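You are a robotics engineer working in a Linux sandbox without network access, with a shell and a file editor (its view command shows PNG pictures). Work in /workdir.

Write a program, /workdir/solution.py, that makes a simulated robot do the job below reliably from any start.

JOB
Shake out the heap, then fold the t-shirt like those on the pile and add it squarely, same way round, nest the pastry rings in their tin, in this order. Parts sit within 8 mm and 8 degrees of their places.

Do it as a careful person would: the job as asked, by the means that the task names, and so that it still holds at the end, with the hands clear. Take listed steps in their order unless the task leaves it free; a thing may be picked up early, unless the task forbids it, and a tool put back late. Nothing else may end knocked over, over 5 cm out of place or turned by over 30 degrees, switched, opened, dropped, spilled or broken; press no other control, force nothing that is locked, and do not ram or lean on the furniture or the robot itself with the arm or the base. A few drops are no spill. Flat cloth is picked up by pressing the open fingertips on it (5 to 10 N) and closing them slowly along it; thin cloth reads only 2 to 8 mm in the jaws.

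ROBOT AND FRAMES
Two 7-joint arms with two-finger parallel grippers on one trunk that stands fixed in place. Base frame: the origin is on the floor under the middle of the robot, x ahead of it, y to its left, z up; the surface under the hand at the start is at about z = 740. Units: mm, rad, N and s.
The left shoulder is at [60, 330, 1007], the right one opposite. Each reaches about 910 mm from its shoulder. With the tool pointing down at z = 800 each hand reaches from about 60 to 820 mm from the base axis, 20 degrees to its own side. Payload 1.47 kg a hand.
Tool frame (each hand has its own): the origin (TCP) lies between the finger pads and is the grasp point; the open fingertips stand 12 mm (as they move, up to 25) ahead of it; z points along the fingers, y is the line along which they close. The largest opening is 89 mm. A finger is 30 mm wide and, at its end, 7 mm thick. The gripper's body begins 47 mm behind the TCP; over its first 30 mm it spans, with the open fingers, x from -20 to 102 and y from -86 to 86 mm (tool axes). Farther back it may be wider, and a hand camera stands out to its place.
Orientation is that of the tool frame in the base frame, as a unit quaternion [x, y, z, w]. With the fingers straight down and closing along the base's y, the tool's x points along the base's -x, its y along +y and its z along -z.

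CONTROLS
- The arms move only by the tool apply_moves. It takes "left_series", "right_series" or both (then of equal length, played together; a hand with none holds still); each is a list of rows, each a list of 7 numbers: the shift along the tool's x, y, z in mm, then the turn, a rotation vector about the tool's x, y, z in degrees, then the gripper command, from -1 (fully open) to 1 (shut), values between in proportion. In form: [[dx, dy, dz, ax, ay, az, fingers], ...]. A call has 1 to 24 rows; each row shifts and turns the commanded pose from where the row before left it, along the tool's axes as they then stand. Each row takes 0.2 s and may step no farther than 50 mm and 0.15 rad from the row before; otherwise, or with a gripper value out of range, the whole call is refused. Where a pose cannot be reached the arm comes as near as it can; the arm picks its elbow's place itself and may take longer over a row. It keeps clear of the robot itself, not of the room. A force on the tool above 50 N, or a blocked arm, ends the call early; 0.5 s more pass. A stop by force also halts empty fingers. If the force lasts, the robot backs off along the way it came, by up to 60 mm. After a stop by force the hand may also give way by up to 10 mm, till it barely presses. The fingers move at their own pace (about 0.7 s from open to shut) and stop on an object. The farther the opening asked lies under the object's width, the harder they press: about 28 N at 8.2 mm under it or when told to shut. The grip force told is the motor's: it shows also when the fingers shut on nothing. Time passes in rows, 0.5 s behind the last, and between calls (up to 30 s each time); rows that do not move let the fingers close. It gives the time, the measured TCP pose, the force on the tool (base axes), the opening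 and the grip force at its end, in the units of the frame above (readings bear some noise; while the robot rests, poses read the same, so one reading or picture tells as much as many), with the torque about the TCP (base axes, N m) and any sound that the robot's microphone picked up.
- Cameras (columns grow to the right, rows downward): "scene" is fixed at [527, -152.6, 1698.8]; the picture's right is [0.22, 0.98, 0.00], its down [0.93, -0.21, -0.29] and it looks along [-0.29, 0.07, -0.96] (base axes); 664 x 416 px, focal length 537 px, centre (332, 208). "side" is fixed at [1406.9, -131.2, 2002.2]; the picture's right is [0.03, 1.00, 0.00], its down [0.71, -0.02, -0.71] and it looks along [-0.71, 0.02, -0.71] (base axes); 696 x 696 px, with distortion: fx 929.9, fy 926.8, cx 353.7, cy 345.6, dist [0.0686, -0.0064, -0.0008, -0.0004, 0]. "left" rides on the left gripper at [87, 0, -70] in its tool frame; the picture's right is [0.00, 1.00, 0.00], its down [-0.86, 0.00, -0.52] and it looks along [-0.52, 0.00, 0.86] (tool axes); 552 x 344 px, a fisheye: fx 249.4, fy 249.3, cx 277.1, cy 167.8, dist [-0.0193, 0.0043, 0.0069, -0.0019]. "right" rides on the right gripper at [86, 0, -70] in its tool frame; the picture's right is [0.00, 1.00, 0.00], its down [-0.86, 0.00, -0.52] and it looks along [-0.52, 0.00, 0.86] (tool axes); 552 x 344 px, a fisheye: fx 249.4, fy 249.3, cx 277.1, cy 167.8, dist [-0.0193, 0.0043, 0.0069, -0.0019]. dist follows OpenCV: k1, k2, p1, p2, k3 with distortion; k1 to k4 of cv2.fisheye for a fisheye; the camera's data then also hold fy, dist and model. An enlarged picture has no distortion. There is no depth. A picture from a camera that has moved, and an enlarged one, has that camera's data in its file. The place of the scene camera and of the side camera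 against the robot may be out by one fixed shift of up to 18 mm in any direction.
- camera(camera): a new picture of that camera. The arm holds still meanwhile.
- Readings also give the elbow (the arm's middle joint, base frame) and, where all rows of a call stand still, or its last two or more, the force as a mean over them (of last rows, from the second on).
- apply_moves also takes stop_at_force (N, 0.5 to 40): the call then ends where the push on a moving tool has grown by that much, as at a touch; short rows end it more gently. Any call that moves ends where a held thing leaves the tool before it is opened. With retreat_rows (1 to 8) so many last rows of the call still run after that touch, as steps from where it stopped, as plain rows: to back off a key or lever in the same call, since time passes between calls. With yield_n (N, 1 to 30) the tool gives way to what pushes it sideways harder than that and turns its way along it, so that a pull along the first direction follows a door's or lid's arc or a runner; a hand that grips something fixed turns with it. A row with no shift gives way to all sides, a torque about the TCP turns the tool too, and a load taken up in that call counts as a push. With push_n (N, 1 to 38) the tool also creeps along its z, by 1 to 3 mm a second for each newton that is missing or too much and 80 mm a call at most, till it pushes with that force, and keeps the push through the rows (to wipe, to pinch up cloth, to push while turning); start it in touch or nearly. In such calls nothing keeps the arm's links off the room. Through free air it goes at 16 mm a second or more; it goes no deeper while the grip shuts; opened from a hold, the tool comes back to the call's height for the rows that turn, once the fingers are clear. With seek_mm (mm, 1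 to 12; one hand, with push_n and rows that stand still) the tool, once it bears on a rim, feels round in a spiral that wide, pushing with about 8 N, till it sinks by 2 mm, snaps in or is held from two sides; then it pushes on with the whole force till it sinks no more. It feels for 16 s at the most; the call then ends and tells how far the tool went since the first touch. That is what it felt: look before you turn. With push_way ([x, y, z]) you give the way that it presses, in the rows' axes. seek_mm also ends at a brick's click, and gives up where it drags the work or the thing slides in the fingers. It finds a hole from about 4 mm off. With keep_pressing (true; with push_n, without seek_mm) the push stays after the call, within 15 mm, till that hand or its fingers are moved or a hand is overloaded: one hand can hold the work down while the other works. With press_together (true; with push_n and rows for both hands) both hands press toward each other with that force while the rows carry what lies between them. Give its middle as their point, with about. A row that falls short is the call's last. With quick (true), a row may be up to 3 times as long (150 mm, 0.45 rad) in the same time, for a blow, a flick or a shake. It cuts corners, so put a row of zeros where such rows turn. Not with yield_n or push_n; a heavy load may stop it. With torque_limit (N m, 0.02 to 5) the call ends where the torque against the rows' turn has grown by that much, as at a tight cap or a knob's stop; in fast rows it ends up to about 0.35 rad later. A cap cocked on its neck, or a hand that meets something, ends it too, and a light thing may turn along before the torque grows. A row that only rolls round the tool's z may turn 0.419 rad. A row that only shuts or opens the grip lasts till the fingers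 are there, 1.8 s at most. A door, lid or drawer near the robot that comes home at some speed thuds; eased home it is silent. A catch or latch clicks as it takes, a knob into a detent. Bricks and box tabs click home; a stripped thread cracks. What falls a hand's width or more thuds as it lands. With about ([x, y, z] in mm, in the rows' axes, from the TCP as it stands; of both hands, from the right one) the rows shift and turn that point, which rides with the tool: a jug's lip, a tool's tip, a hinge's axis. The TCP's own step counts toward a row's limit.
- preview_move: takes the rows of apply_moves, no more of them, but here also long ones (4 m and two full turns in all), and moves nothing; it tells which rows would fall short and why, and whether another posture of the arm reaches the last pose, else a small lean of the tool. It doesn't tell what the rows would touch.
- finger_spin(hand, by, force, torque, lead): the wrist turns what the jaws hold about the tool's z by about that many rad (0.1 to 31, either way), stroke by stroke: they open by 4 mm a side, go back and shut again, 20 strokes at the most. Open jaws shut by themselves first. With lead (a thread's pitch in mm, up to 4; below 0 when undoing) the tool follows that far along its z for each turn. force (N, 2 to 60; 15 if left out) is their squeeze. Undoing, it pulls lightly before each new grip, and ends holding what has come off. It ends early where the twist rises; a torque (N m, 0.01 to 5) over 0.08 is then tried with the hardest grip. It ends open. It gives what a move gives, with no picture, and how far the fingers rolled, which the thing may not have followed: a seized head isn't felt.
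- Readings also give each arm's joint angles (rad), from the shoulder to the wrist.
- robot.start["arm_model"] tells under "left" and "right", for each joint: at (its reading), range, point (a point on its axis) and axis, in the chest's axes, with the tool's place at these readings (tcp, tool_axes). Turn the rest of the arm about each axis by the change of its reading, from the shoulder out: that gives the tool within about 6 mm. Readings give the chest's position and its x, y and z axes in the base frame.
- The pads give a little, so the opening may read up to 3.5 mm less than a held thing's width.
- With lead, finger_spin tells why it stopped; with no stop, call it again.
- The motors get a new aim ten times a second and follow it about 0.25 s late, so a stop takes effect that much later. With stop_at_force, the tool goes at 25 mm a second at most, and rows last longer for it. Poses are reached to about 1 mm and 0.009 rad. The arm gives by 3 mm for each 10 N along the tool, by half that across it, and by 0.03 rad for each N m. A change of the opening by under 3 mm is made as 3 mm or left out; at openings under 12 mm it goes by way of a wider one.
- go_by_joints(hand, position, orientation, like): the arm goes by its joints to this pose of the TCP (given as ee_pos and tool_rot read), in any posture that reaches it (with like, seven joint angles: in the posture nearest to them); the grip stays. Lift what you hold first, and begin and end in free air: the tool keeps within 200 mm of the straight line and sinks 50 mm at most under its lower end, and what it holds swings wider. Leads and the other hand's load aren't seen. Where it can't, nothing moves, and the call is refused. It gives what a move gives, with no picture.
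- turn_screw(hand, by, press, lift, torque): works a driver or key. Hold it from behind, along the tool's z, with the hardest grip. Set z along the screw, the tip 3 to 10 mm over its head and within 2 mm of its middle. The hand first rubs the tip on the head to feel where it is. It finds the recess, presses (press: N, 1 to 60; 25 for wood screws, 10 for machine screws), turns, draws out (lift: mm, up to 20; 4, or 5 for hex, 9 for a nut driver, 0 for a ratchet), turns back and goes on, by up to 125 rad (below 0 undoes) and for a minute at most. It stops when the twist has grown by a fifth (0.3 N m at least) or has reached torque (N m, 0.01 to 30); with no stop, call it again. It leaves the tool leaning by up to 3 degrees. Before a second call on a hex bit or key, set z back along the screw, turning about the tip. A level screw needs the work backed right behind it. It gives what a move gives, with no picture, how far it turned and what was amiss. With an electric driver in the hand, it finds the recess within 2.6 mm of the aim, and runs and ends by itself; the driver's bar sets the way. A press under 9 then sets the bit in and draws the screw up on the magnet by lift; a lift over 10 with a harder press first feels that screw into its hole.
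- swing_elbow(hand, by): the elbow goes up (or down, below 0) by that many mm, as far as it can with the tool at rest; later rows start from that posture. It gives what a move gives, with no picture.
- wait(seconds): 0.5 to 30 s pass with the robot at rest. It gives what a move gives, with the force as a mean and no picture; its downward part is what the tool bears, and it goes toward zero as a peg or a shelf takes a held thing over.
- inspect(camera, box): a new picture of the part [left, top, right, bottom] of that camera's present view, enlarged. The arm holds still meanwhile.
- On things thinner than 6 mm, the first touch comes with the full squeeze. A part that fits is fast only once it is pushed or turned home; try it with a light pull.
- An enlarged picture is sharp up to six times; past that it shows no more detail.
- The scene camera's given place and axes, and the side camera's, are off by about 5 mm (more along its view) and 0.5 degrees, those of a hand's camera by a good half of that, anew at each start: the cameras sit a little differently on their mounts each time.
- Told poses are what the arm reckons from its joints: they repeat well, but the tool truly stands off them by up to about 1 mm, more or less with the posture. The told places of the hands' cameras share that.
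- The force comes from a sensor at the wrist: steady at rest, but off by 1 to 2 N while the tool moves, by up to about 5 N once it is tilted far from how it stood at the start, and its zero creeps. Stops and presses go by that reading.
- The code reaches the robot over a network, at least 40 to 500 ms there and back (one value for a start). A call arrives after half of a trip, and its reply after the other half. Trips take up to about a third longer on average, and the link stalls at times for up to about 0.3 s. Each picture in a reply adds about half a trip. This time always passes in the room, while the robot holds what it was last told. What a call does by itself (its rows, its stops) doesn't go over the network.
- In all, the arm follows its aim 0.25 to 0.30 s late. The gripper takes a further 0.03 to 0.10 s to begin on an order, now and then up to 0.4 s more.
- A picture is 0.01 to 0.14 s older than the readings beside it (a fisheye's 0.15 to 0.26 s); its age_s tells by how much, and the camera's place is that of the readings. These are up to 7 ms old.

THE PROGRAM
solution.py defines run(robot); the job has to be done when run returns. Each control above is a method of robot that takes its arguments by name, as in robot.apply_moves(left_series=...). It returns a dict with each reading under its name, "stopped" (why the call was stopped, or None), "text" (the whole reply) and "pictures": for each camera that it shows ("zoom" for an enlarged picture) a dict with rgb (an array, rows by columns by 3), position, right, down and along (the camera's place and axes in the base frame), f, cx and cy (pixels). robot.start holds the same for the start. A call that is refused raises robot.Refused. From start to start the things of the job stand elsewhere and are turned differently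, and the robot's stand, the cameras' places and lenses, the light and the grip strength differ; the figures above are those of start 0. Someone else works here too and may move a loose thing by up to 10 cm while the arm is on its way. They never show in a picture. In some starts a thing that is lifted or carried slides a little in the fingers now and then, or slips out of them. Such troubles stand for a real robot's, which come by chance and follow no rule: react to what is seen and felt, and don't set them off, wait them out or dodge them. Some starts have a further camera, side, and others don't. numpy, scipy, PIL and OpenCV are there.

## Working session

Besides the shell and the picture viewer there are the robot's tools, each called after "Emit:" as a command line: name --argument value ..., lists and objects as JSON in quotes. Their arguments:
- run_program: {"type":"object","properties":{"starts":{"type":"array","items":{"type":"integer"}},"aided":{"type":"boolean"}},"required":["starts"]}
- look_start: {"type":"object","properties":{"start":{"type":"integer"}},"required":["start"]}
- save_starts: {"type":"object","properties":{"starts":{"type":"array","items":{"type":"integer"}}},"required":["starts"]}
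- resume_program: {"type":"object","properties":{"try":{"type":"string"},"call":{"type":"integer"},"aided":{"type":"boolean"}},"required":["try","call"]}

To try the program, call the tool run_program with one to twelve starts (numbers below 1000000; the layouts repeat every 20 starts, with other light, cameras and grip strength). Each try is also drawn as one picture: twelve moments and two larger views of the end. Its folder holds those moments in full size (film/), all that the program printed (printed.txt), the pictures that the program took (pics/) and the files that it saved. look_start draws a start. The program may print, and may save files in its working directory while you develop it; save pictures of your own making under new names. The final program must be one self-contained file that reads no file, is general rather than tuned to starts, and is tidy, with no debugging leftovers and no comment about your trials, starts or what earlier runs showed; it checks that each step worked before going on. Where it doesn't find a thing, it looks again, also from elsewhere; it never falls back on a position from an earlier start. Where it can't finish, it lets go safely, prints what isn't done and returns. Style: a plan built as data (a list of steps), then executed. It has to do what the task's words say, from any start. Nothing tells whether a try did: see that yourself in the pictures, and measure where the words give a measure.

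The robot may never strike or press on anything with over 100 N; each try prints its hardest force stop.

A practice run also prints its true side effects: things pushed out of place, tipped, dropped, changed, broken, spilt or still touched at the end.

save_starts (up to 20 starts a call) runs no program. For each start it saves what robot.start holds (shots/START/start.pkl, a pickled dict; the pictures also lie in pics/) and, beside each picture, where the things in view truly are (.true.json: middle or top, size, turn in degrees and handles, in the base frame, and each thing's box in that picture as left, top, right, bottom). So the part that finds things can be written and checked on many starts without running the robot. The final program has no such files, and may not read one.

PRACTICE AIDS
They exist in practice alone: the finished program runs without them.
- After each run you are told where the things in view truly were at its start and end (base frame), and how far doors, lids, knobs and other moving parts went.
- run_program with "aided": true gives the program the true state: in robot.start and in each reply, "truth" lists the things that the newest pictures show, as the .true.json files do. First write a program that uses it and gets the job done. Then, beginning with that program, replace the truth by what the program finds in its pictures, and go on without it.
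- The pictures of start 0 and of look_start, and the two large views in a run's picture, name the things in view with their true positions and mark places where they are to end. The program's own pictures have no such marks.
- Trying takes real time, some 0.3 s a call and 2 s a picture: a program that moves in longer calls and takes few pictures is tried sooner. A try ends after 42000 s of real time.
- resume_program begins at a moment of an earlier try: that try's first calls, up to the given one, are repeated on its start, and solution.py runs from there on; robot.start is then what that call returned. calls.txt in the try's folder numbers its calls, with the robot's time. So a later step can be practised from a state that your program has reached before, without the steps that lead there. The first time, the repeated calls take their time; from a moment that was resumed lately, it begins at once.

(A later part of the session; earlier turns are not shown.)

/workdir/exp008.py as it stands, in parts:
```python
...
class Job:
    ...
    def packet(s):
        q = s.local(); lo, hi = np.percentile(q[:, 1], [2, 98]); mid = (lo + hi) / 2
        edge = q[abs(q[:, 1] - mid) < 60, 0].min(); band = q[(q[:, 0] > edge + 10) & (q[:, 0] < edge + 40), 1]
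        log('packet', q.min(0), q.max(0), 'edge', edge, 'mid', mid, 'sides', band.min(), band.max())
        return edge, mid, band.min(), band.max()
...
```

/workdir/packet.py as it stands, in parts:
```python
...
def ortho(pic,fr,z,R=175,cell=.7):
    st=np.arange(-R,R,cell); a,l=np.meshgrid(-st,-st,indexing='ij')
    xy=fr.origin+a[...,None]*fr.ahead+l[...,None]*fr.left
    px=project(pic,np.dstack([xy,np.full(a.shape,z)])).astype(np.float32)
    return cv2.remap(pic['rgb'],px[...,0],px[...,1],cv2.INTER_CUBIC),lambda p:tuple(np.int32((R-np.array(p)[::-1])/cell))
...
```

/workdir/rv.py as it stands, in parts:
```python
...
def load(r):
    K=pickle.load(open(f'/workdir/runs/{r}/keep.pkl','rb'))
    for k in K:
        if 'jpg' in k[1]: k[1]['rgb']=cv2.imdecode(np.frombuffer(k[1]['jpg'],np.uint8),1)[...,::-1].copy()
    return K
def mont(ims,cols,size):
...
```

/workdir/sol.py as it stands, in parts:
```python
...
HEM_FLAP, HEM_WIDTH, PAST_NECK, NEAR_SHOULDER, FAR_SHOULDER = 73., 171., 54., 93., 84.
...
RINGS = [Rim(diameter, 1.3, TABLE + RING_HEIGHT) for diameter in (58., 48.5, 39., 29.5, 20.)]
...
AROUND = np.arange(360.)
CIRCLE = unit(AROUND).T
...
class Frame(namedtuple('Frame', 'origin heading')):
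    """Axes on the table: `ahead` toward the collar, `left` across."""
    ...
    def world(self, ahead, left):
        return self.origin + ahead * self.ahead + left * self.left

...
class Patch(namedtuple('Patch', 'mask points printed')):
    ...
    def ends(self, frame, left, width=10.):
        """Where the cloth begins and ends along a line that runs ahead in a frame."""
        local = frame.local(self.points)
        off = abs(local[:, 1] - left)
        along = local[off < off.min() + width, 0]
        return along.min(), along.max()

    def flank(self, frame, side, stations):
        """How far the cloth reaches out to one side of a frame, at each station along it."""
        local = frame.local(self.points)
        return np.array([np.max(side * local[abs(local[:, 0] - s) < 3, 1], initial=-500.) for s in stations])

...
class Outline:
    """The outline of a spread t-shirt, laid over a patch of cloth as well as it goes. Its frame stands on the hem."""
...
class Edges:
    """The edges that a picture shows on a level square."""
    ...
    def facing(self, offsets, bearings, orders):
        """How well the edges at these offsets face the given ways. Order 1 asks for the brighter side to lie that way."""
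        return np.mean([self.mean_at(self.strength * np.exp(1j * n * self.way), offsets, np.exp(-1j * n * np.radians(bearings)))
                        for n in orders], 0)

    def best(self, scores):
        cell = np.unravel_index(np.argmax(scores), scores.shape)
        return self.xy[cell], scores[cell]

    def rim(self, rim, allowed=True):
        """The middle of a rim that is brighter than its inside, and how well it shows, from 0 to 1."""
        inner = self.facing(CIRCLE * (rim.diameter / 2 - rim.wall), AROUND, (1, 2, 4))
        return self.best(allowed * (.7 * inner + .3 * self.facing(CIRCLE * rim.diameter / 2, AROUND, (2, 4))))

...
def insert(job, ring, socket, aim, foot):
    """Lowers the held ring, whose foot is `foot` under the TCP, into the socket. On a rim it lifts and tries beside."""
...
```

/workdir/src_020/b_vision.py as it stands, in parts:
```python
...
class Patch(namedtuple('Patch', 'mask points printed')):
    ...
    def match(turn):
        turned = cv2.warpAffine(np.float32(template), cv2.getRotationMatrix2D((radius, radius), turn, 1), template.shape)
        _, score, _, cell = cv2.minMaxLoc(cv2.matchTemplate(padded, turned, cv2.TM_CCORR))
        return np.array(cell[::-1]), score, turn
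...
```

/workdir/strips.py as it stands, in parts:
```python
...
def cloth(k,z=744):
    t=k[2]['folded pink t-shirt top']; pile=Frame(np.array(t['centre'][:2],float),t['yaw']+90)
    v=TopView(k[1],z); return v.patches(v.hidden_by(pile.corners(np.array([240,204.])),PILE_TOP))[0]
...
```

View /workdir/viz/un20.png

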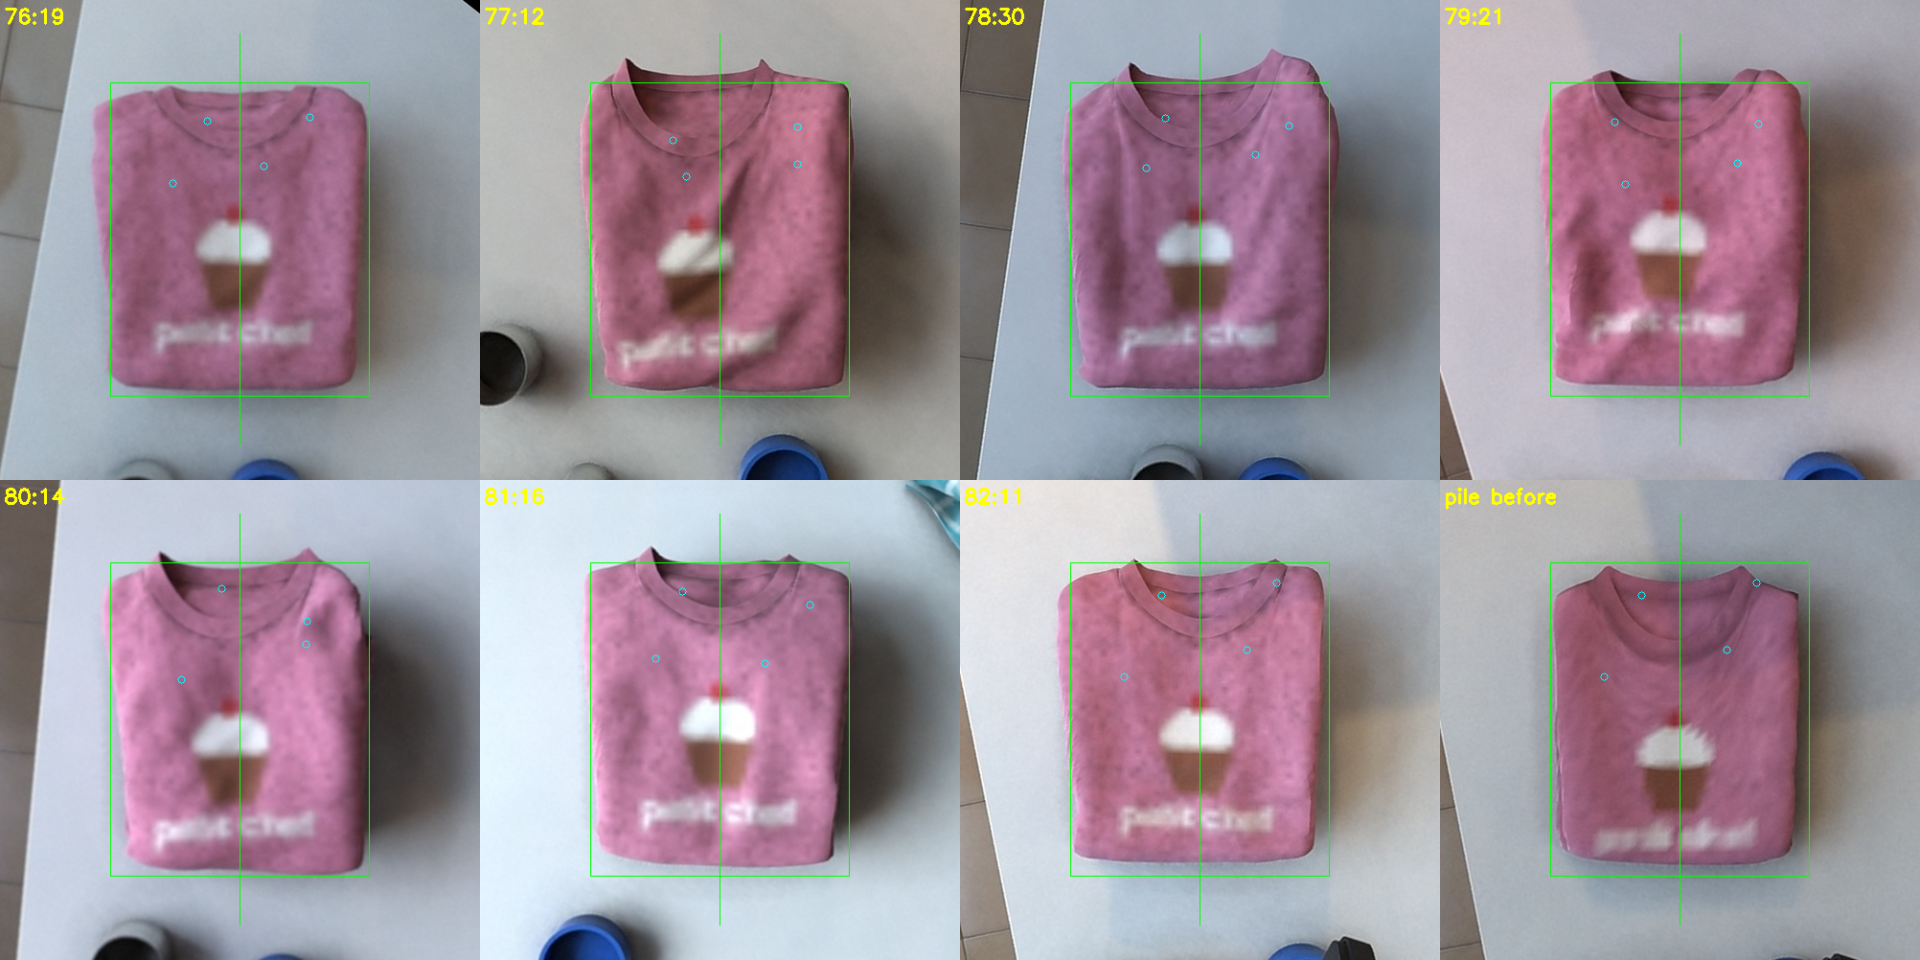

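```bash
cd /workdir; python3 rv.py viz/r76.png 9 220 020_start76:2-18 020_start79:2-20;  python3 rv.py viz/r78.png 9 220 020_start78:2-29 020_start81:2-15; python3 - <<'E'
import rv
for s in range(76,83): print(s,len(rv.load(f'020_start{s}')))
E
```

```text
76 39
77 32
78 53
79 41
80 34
81 36
82 50
```

View /workdir/viz/r76.png

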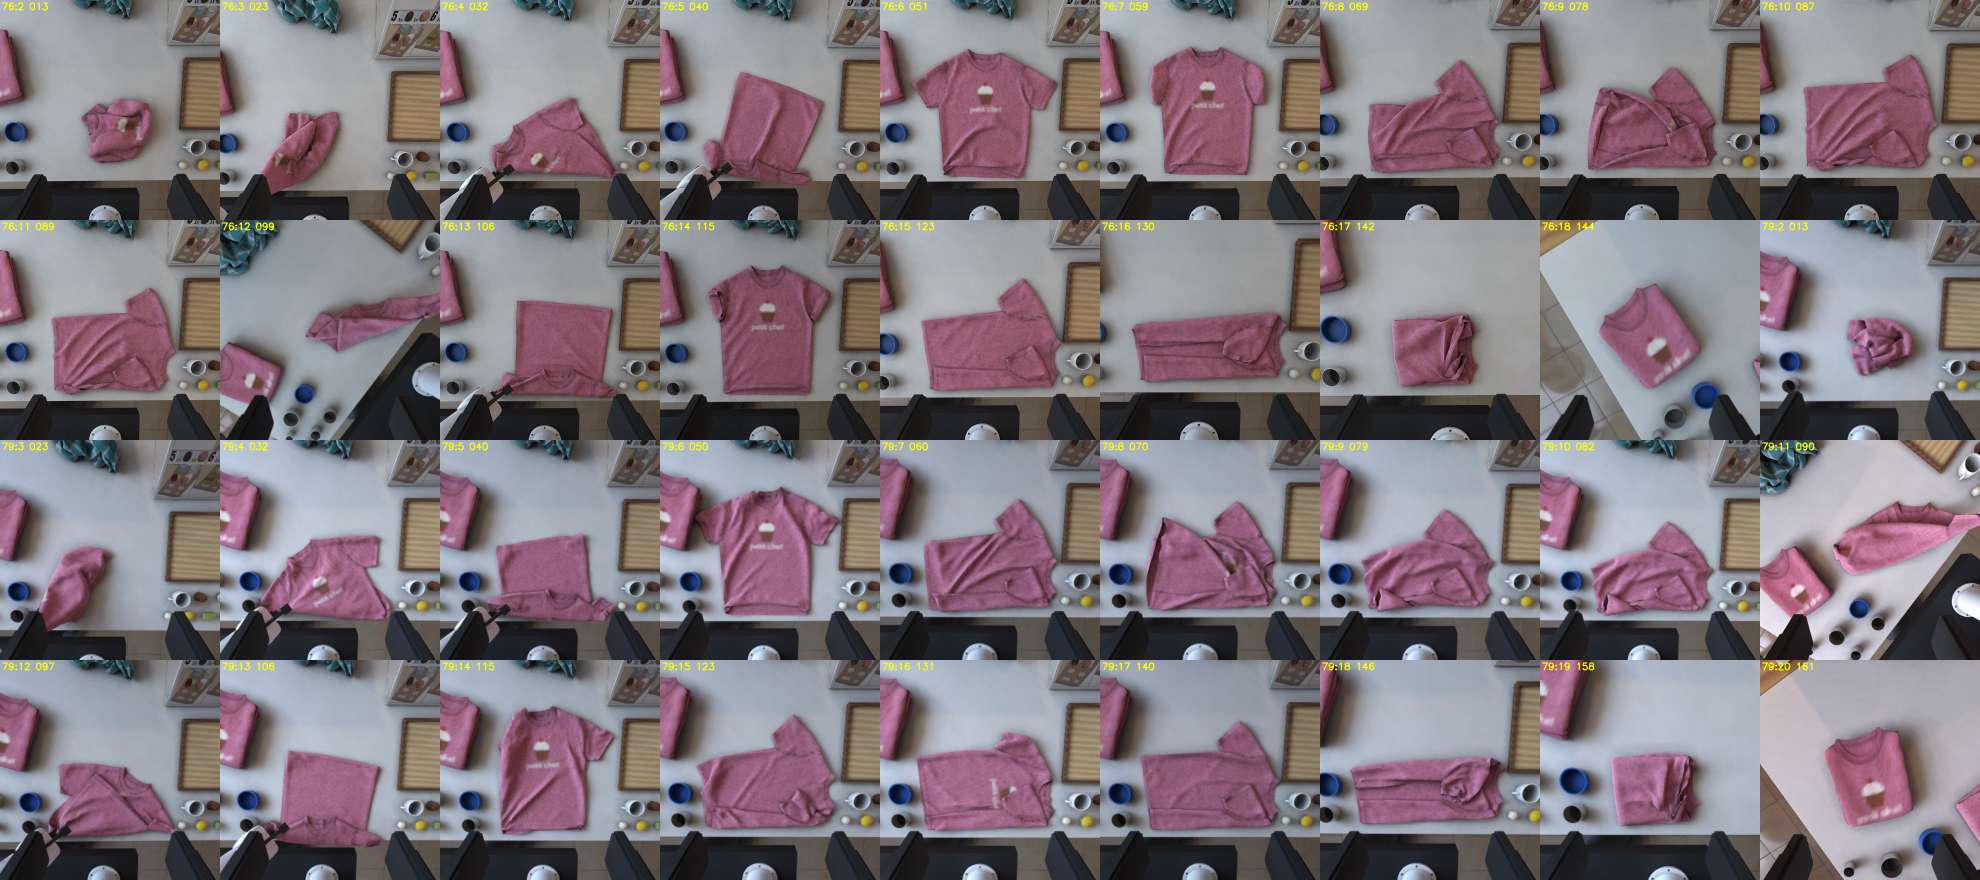

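View /workdir/viz/r78.png

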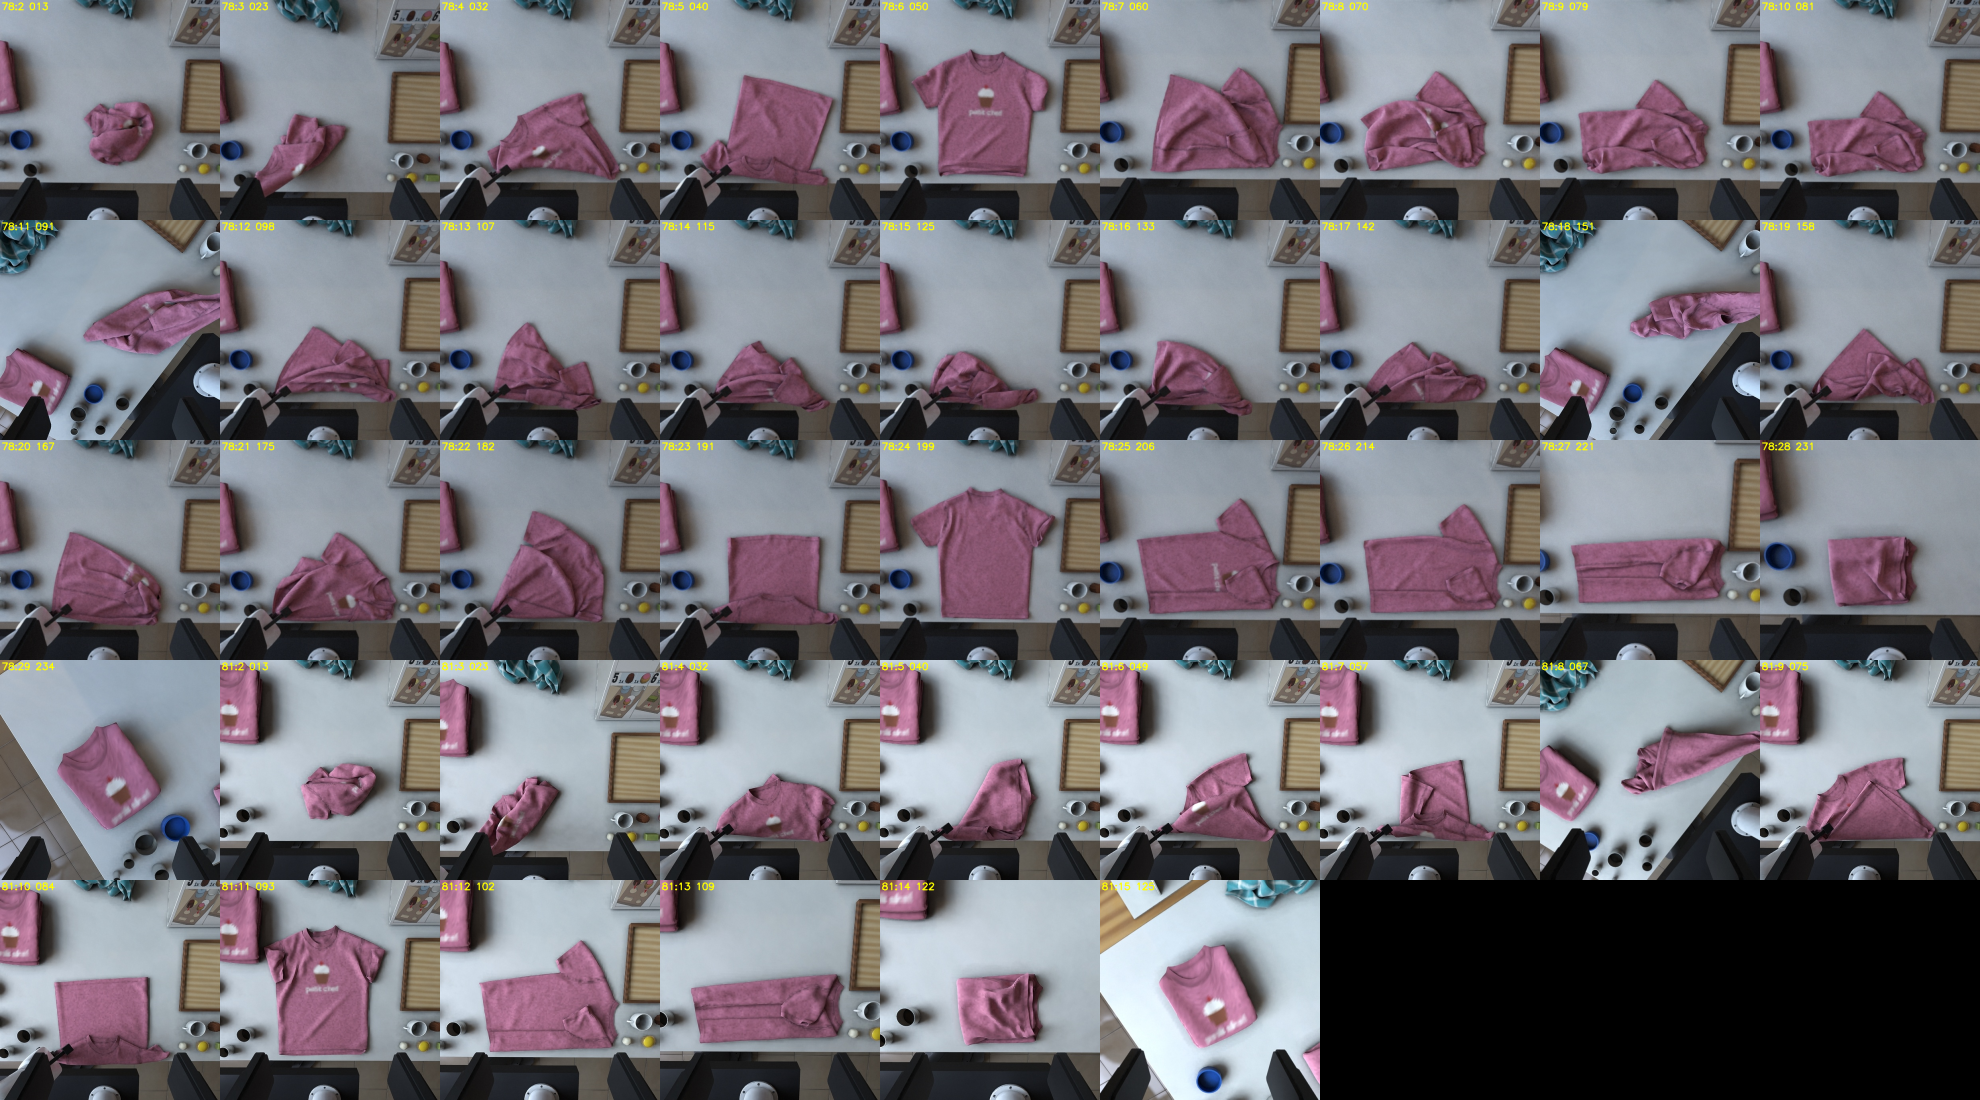

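```bash
cd /workdir; cat > hems.py <<'E'
"""hems.py out run:idx ... : the hem of a laid-out shirt, enlarged, and the flip that followed"""
import sys,cv2,numpy as np,rv,packet,strips
from sol import *
ims=[]
for spec in sys.argv[2:]:
    r,i=spec.split(':'); i=int(i); K=rv.load(r); c=strips.cloth(K[i]); o=Outline(c,0.,21.); f=o.frame
    im,P=packet.ortho(K[i][1],Frame(f.world(40,0),f.heading),744,R=190,cell=.6)
    h=np.median(c.flank(f,1,np.arange(50,130,10)))-HEM_FLAP; e=c.ends(f,h)[0]
    for d in(3,39): cv2.circle(im,P((e+d-40,h)),3,(0,255,0),-1)
    im=np.ascontiguousarray(im[200:450]); im=np.clip(im*1.4,0,255).astype(np.uint8)
    L=np.ptp(c.ends(f,0,75)); w=np.median(sum(c.flank(f,s,(20,40,60)) for s in(1,-1)))
    cv2.putText(im,f'{r[-2:]}:{i} L{L:.0f} w{w:.0f} e{c.ends(f,0,75)[0]:.0f}',(4,24),0,.7,(255,255,0),2)
    n=cv2.resize(K[i+1][1]['rgb'],(380,380))[90:340,40:370]
    ims.append(np.hstack([im,n]))
cv2.imwrite(sys.argv[1],rv.mont(ims,2,964)[...,::-1])
E
python3 hems.py viz/hems.png 020_start76:7 020_start76:14 020_start79:6 020_start79:14 020_start78:6 020_start78:24 019_start75:6 019_start75:17 019_start74:22 020_start81:11;  python3 rv.py viz/r82.png 7 280 020_start82:12-32
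```

```text
(no output)
```

View /workdir/viz/hems.png

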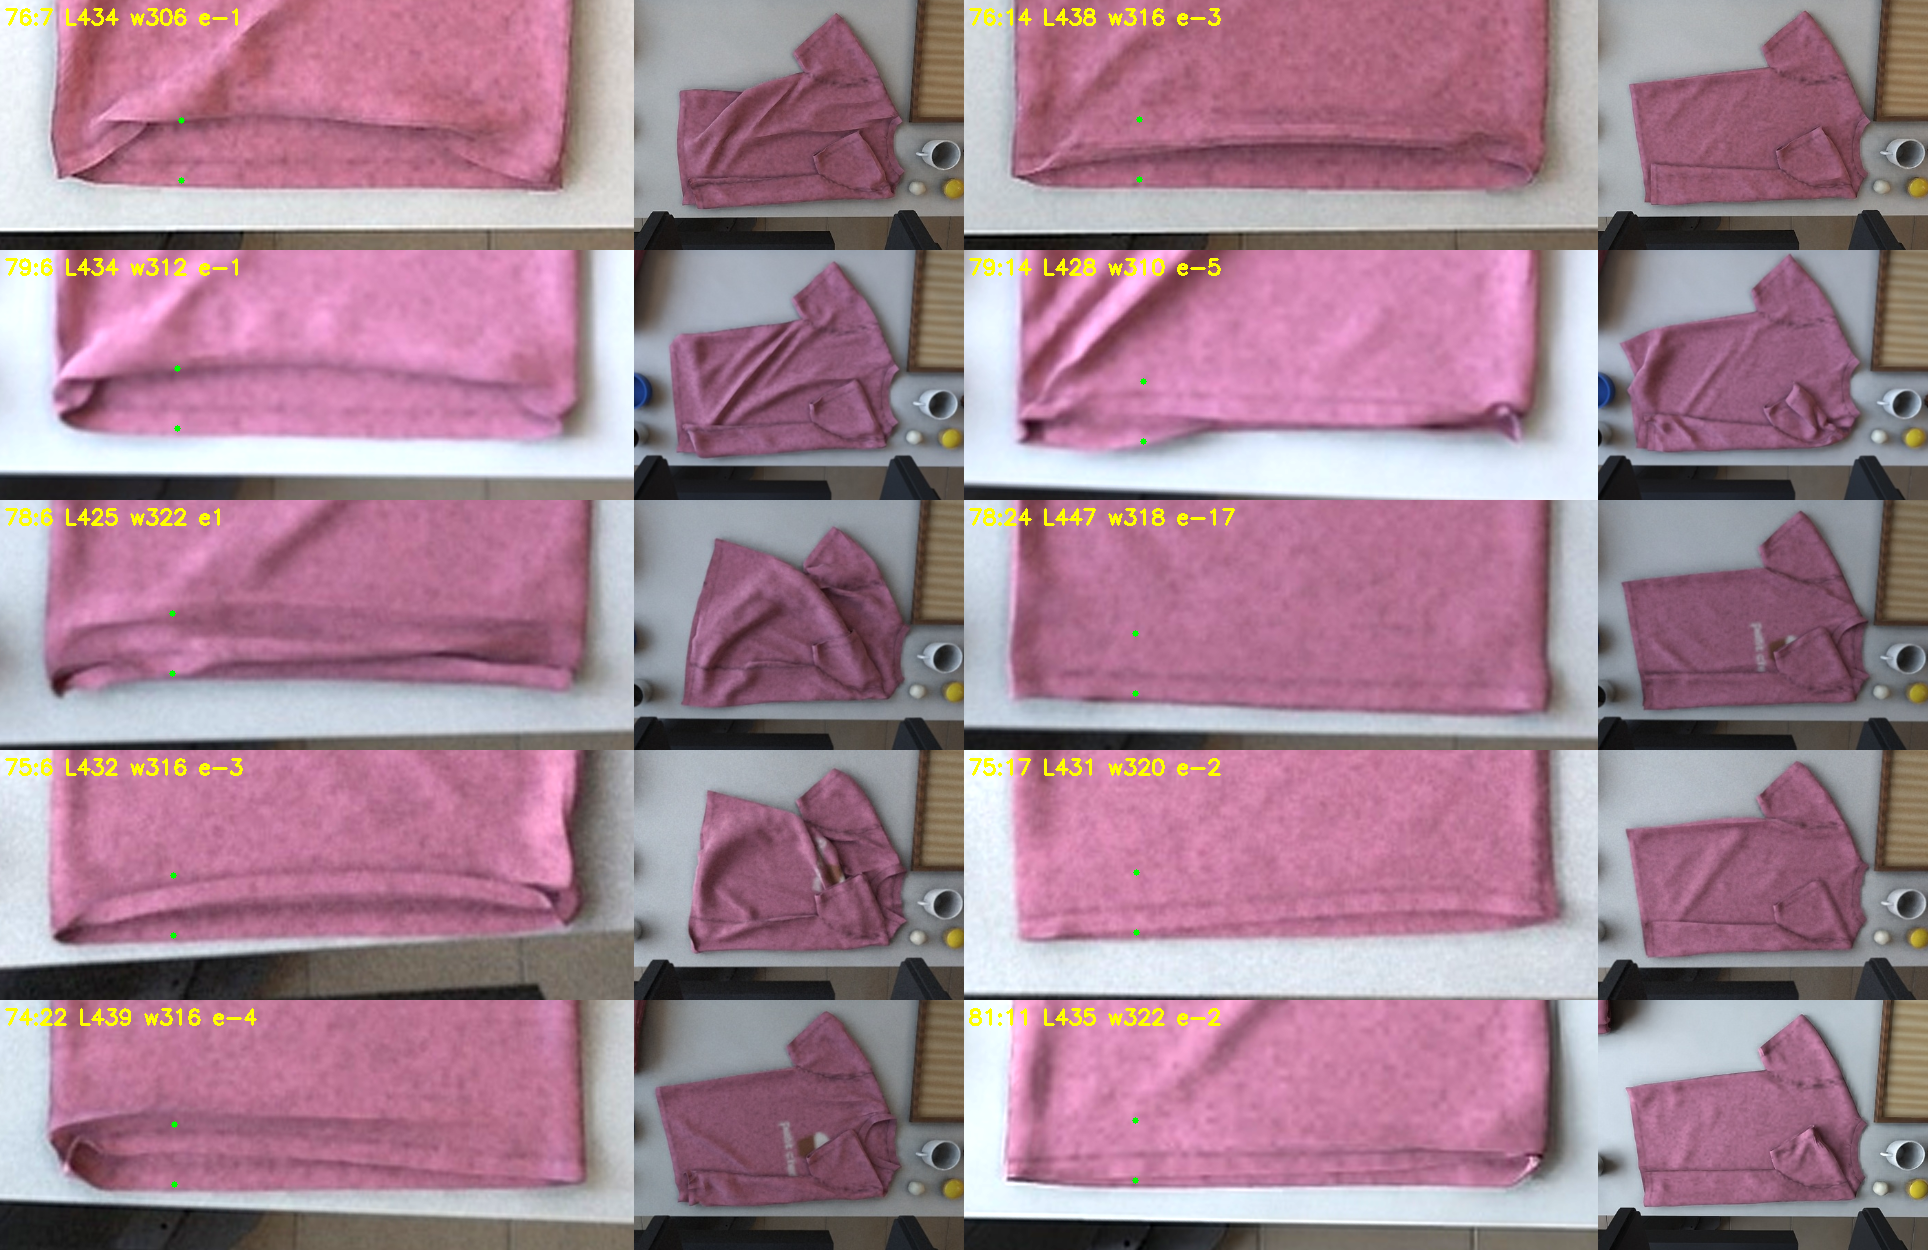

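View /workdir/viz/r82.png

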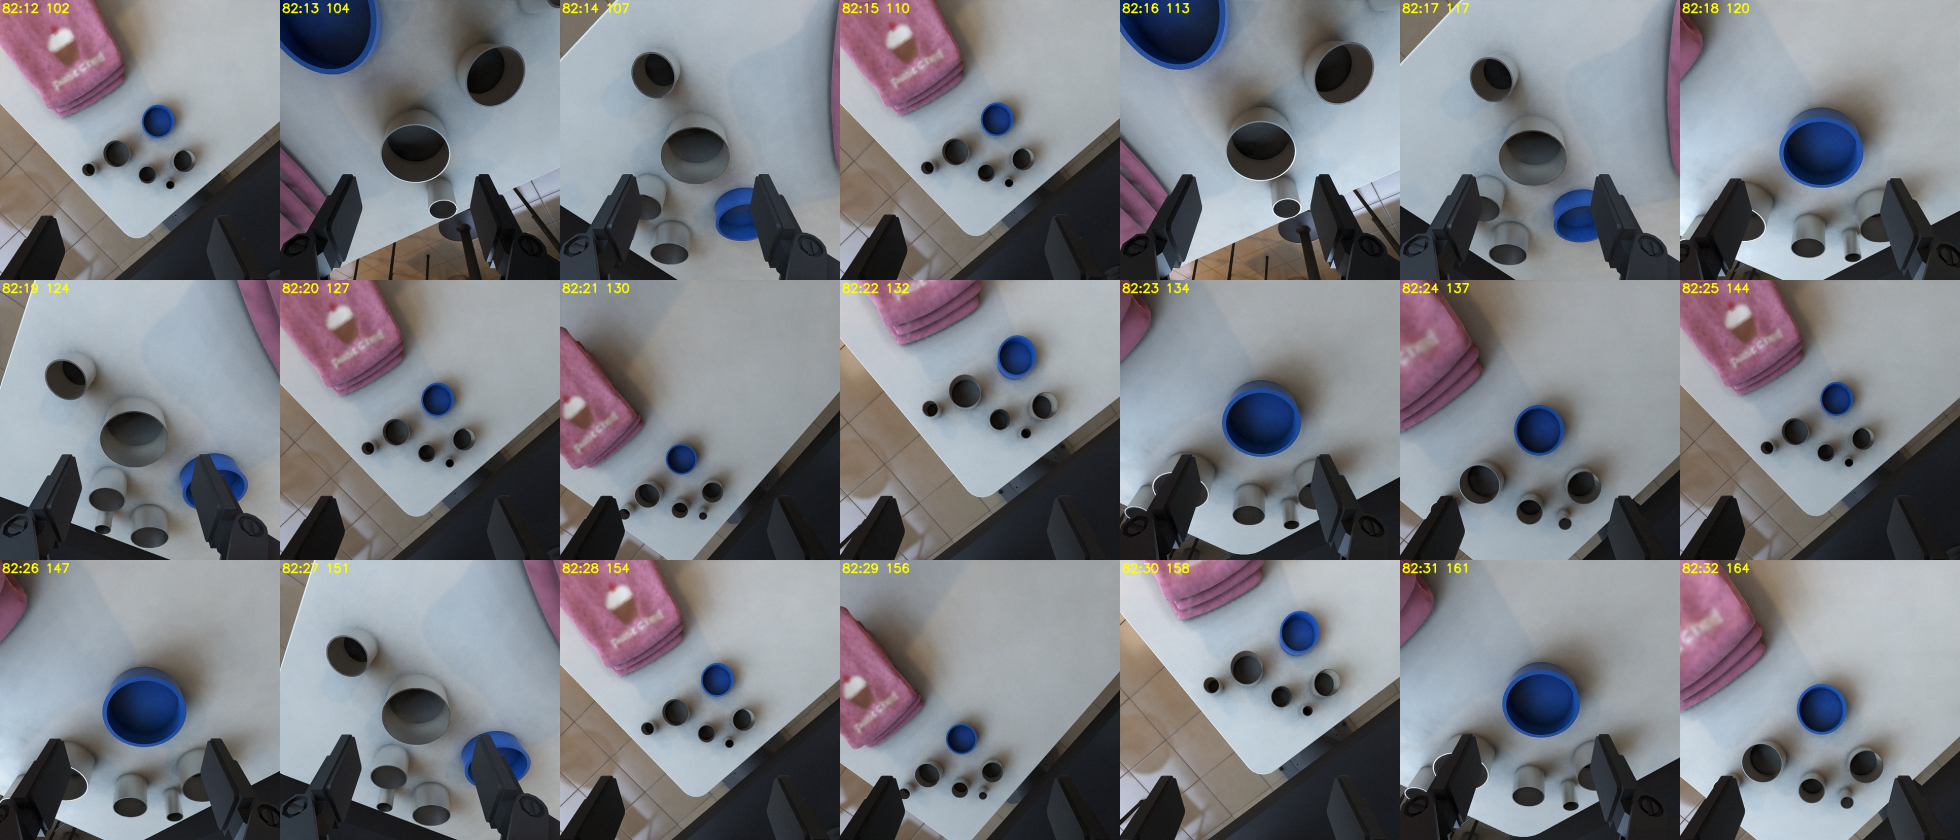

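```bash
cd /workdir; cat pinches.py; ls runs/018_start62 runs/017_start56; cat wrap018.py | head -70; cat ringtest.py | head -40
```

```text
import sys,re,json,numpy as np
for r in sys.argv[1:]:
    L=open(f'runs/{r}/log.txt').read().split('\n'); C=None; out=[]; k=0
    for i,l in enumerate(L):
        if l.startswith('     truth'): C=np.array(json.loads(l[11:])['own_corners'])[:,:2]
        if 'KEEP' in l: k=int(l.split()[1])
        if l.startswith('STEP'): out.append('|'+l.split()[1][:9]+'@'+l.split()[-1].split('.')[0])
        if 'STOP' in l: out.append('STOP')
        if 'push_n' in l:
            s=f'{k}:'
            for m in L[i+1:i+3]:
                g=re.match(r'\s+(left|right) \d+ (\[.*?\]).*open (\S+) q (\[.*\])',m)
                if g:
                    p=np.array(json.loads(g[2]))[:2]; d=np.linalg.norm(C-p,axis=1); n=d.argmin(); q=json.loads(g[4])
                    s+=f"{g[1][0].upper()}{'HHSS'[n]}{n}+{d[n]:.0f}({g[3]}){'!' if abs(q[2])>1 else ''}"
            out.append(s)
    print(r,' '.join(out))
runs/017_start56:
calls.txt
film
film.png
keep.pkl
log.txt
pics
printed.txt
solution.py

runs/018_start62:
calls.txt
film
film.png
keep.pkl
log.txt
pics
printed.txt
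solution.py
import sys; sys.path.insert(0,'/workdir')
import devwrap, devlog, sol, numpy as np
from sol import *
from devlog import log
FORCE={62,64,65,67}
def measures(job):
    pile=job.pile; spy=job.arms.robot
    t=spy.truth.get('folded pink t-shirt top'); s=spy.truth.get('pink t-shirt')
    if t and s:
        fr=Frame(np.array(t['centre'][:2]),t['yaw']+90)
        log('   TRUEPILE',fr.local(pile.origin),round(wrap(pile.heading-fr.heading),1),{k:(np.round(fr.local(np.array(v)[...,:2])).tolist() if k in('centre','neck','own_corners') else v) for k,v in s.items() if k not in('box','name')})
def check_logged(job):
    spy=job.arms.robot; like=Patch.print_like
    def logged(self,model,pile):
        chest,share=like(self,model,pile)
        log('   CHECK share',round(float(share),2),'turn',chest.heading-pile.heading,'neck',pile.local(chest.world(FOLDED[0]/2-15,0))-[FOLDED[0]/2-15,0],
            'extent',np.percentile(pile.local(self.points),[.3,99.7],axis=0).T)
        return chest,share
    Patch.print_like=logged
    try: check_pile(job)
    finally:
        Patch.print_like=like; measures(job)
        spin=-100.
        job.go({LEFT:PARKED[LEFT]},step=FAST)
        job.picture_from(RIGHT,to(at(job.pile.origin+215*unit(spin),885),spin,-42*unit(spin),FULL_GAP),[{RIGHT:to([450,-380,1000],-50,(0,0))}])
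        job.go({RIGHT:to([450,-380,1000],-50,(0,0))},{RIGHT:PARKED[RIGHT]},step=FAST)
    if devlog.start_number() in FORCE:
        spy.cap=spy.t+24; raise Stopped('forced')
def run(robot):
    P=sol.build_plan(); P[10]=P[10]._replace(action=check_logged)
    devwrap.drive(robot,cap=300,watch=dict(fold_in_half=('side',),add_to_pile=('side',)),plan=P)
import sys; sys.path.insert(0,'/workdir')
from sol import *
from scipy.signal import fftconvolve
import pickle
class Edges:
    def __init__(self, picture, xy, z, reach, cell, blur, knee):
        steps = np.arange(-reach, reach + cell / 2, cell)
        self.cell, self.xy = cell, np.asarray(xy) + np.stack(np.meshgrid(steps, steps, indexing='ij'), -1)
        pixels = project(picture, np.dstack([self.xy, np.full(self.xy.shape[:2], z)])).astype(np.float32)
        self.rgb = cv2.remap(picture['rgb'].astype(np.float32), pixels[..., 0], pixels[..., 1], cv2.INTER_CUBIC, borderMode=cv2.BORDER_REPLICATE).clip(0)
        shade = cv2.GaussianBlur(np.log(self.rgb[..., :2].mean(2) + 12), (0, 0), blur / cell)
        gx, gy = np.gradient(shade, cell)
        self.strength, self.way = np.tanh(np.hypot(gx, gy) / knee), np.exp(1j * np.arctan2(gy, gx))
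    def circles(self, radii, orders):
        steps = self.cell * np.arange(-int(max(radii) / self.cell) - 2, int(max(radii) / self.cell) + 3)
        offset = steps[:, None] + 1j * steps
        band = sum(np.maximum(1 - abs(abs(offset) - r) / self.cell, 0) for r in radii)
        return np.mean([fftconvolve(self.strength * self.way ** n, band / band.sum() * np.exp(-1j * n * np.angle(-offset)), 'same').real for n in orders], 0)
    def best(self, score):
        i=np.unravel_index(np.argmax(score),score.shape); return self.xy[i],score[i]
D={'largest':58,'large':48.5,'medium':39,'small':29.5,'smallest':20}
def load(s):
    K=pickle.load(open(f'/workdir/runs/009_start{s}/keep.pkl','rb'))
    return [(tag,{a:np.array(b) for a,b in p.items()},tr,tcp,q) for tag,p,tr,tcp,q in K]
if __name__=='__main__':
  for knee,orders,dr in [(.03,(1,),0),(.06,(1,),0),(.06,(1,2,4),0),(.1,(1,2,4),0),(.06,(1,2,4),-.7)]:
    print('knee',knee,orders,dr)
    for s in range(7):
        tag,p,tr,tcp,q=load(s)[0]
        e=Edges(p,(390,40),772,220,1.,.8,knee); out=[]
        for n,d in D.items():
            sc=e.circles([d/2+dr],orders); t=np.array(tr[n+' pastry ring']['centre'][:2]); near=np.linalg.norm(e.xy-t,axis=2)<12
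            tin=np.linalg.norm(e.xy-tr['ring tin']['centre'][:2],axis=2)<38
            c,v=e.best(np.where(near,sc,0)); _,w=e.best(np.where(near|tin,0,sc)); out.append('%4.1f,%4.1f %.2f/%.2f'%(*(c-t),v,w))
        print(s,' | '.join(out))
```

```bash
cd /workdir; python3 - <<'E'
import re,glob
for f in sorted(glob.glob('runs/01[678]_start*/log.txt')):
    L=open(f).read().split('\n'); step=''; out=[]; k=0
    for i,l in enumerate(L):
        if l.startswith('STEP'): step=l.split()[1]
        if 'KEEP' in l: k=int(l.split()[1])
        if 'STOP' in l and step.startswith('fold_first'): out.append('STOP')
        if 'push_n' in l and step.startswith(('fold_first','lay_flat')):
            s=f'{step[:3]}{k}:'
            for m in L[i+1:i+3]:
                g=re.match(r'\s+(left|right) \d+ (\[.*?\]).*open (\S+) q',m)
                if g: s+=f'{g[1][0].upper()}{g[3]}'
            out.append(s)
    if out: print(f.split('/')[1],' '.join(out))
E
```

```text
017_start52 lay8:L3.5R3.5 fol9:L6.1R4.0 fol10:L6.1R6.7
017_start54 lay8:L3.5R3.8 fol9:L6.7R3.8 fol10:L3.5R6.1
017_start55 lay7:L4.5R5.9 fol8:L6.6R7.3
017_start56 lay9:L4.4R3.7 STOP lay14:L3.7R3.7 fol15:L2.3R6.4 STOP
017_start57 lay8:L3.1R4.0 fol9:L3.6R5.2 fol10:L5.7R5.7
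017_start58 lay5:L3.5R3.5 fol6:L2.9R6.7
018_start62 lay4:L3.2R4.0 fol5:L3.6R7.2 fol6:L2.9R6.8 lay24:R5.2
018_start63 lay5:L3.9R3.9 fol6:L6.9R6.9
018_start64 lay4:L4.1R6.1 fol5:L3.7R3.7 fol6:L3.7R3.7 lay24:L4.1R4.1
018_start65 lay12:L3.1R3.6 fol13:L3.1R5.7
018_start66 lay5:L3.5R2.7 fol6:L5.9R3.5 fol7:L6.8R5.1 fol8:L3.2R6.5 fol9:L5.9R5.9 fol10:L5.1R5.7 STOP lay15:R2.7 fol16:L2.7R6.5 fol17:L3.2R5.7
018_start67 lay5:L3.3R3.9 fol6:L5.7R6.3 fol7:L6.0R6.0 fol8:L6.0R6.9
018_start68 lay5:L4.8R3.8 fol6:L6.1R6.1 fol7:L8.0R6.4 fol8:L7.7R6.1
```

```bash
cd /workdir; cat > /tmp/r82.py <<'E'
import sys; sys.path.insert(0,'/workdir')
import rv,numpy as np,cv2
from sol import *
K=rv.load('020_start82'); ims=[]
for i in (13,14,16,17,19,27,35,36):
    p=K[i][1]; p['rgb']=cv2.imread(f'runs/020_start82/pics/{K[i][0]}_zoom.png')[...,::-1]
    out=[]
    for d in (-6,-3,0,3,6):
        e=Edges(p,(412,79),772+d,45,.25); xy,s=e.rim(RINGS[0]); out.append(round(s,2))
    e=Edges(p,(412,79),772,45,.25); r=RINGS[0]
    parts=[round(e.best(e.facing(CIRCLE*rad,AROUND,o))[1],2) for rad in (27.7,29) for o in((1,),(2,),(4,))]
    print(i,out,e.rim(r)[0].round(1),parts)
    ims.append(np.clip(e.rgb[::-1,::-1]*1.3,0,255).astype(np.uint8))
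cv2.imwrite('viz/r82b.png',rv.mont(ims,4,400)[...,::-1])
E
python3 /tmp/r82.py; sed -n '80,140p' runs/020_start82/calls.txt | tr '\n' ';'
```

```text
13 [np.float64(0.96), np.float64(0.88), np.float64(0.53), np.float64(0.39), np.float64(0.34)] [414.   76.2] [np.float64(0.51), np.float64(0.95), np.float64(0.9), np.float64(0.4), np.float64(0.48), np.float64(0.42)]
14 [np.float64(0.59), np.float64(0.72), np.float64(0.71), np.float64(0.56), np.float64(0.42)] [412.5  84. ] [np.float64(0.99), np.float64(0.98), np.float64(0.92), np.float64(0.52), np.float64(0.52), np.float64(0.42)]
16 [np.float64(0.94), np.float64(0.89), np.float64(0.51), np.float64(0.4), np.float64(0.35)] [414.5  75.8] [np.float64(0.49), np.float64(0.95), np.float64(0.9), np.float64(0.41), np.float64(0.45), np.float64(0.43)]
17 [np.float64(0.62), np.float64(0.73), np.float64(0.71), np.float64(0.56), np.float64(0.4)] [412.   83.8] [np.float64(0.99), np.float64(0.98), np.float64(0.94), np.float64(0.51), np.float64(0.51), np.float64(0.42)]
19 [np.float64(0.53), np.float64(0.71), np.float64(0.7), np.float64(0.49), np.float64(0.38)] [413.5  83.5] [np.float64(0.97), np.float64(0.94), np.float64(0.9), np.float64(0.45), np.float64(0.5), np.float64(0.4)]
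27 [np.float64(0.55), np.float64(0.73), np.float64(0.74), np.float64(0.61), np.float64(0.4)] [413.5  83. ] [np.float64(0.99), np.float64(0.97), np.float64(0.91), np.float64(0.46), np.float64(0.53), np.float64(0.43)]
35 [np.float64(0.62), np.float64(0.76), np.float64(0.71), np.float64(0.46), np.float64(0.4)] [414.2  84. ] [np.float64(0.99), np.float64(0.98), np.float64(0.92), np.float64(0.47), np.float64(0.51), np.float64(0.41)]
36 [np.float64(0.18), np.float64(0.19), np.float64(0.19), np.float64(0.2), np.float64(0.24)] [395.5 113. ] [np.float64(0.35), np.float64(0.29), np.float64(0.21), np.float64(0.29), np.float64(0.25), np.float64(0.22)]
80 205.9 s apply_moves;81 206.0 s inspect;82 212.5 s apply_moves;83 214.5 s apply_moves;84 214.6 s inspect;85 219.2 s apply_moves;86 219.3 s inspect;87 221.1 s apply_moves;88 225.2 s go_by_joints;89 227.0 s apply_moves;90 227.1 s inspect;91 234.8 s apply_moves;92 234.9 s inspect;93 236.1 s apply_moves;94 239.0 s go_by_joints;95 240.5 s apply_moves;96 240.6 s inspect;97 241.5 s apply_moves;98 243.3 s apply_moves;99 243.3 s inspect;100 247.4 s apply_moves;101 247.5 s inspect;102 249.2 s apply_moves;103 249.2 s inspect;104 251.4 s apply_moves;105 251.5 s inspect;106 271.4 s apply_moves;107 271.4 s inspect;108 274.9 s apply_moves;109 278.7 s apply_moves;110 279.9 s apply_moves;111 281.3 s apply_moves;112 282.1 s apply_moves;113 283.8 s apply_moves;114 283.9 s inspect;115 288.3 s apply_moves;116 288.4 s inspect;117 289.6 s apply_moves;118 291.7 s go_by_joints;119 292.7 s apply_moves;120 292.7 s inspect;121 293.7 s apply_moves;122 295.3 s apply_moves;123 295.4 s inspect;124 299.5 s apply_moves;125 299.6 s inspect;126 302.2 s apply_moves;127 302.3 s inspect;128 305.3 s apply_moves;129 305.3 s inspect;130 324.6 s apply_moves;131 324.6 s inspect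;132 328.1 s apply_moves;133 331.6 s apply_moves;134 332.8 s apply_moves;135 335.0 s apply_moves;136 335.8 s apply_moves;137 337.4 s apply_moves;138 337.5 s inspect;139 341.8 s apply_moves;140 341.9 s inspect;
```

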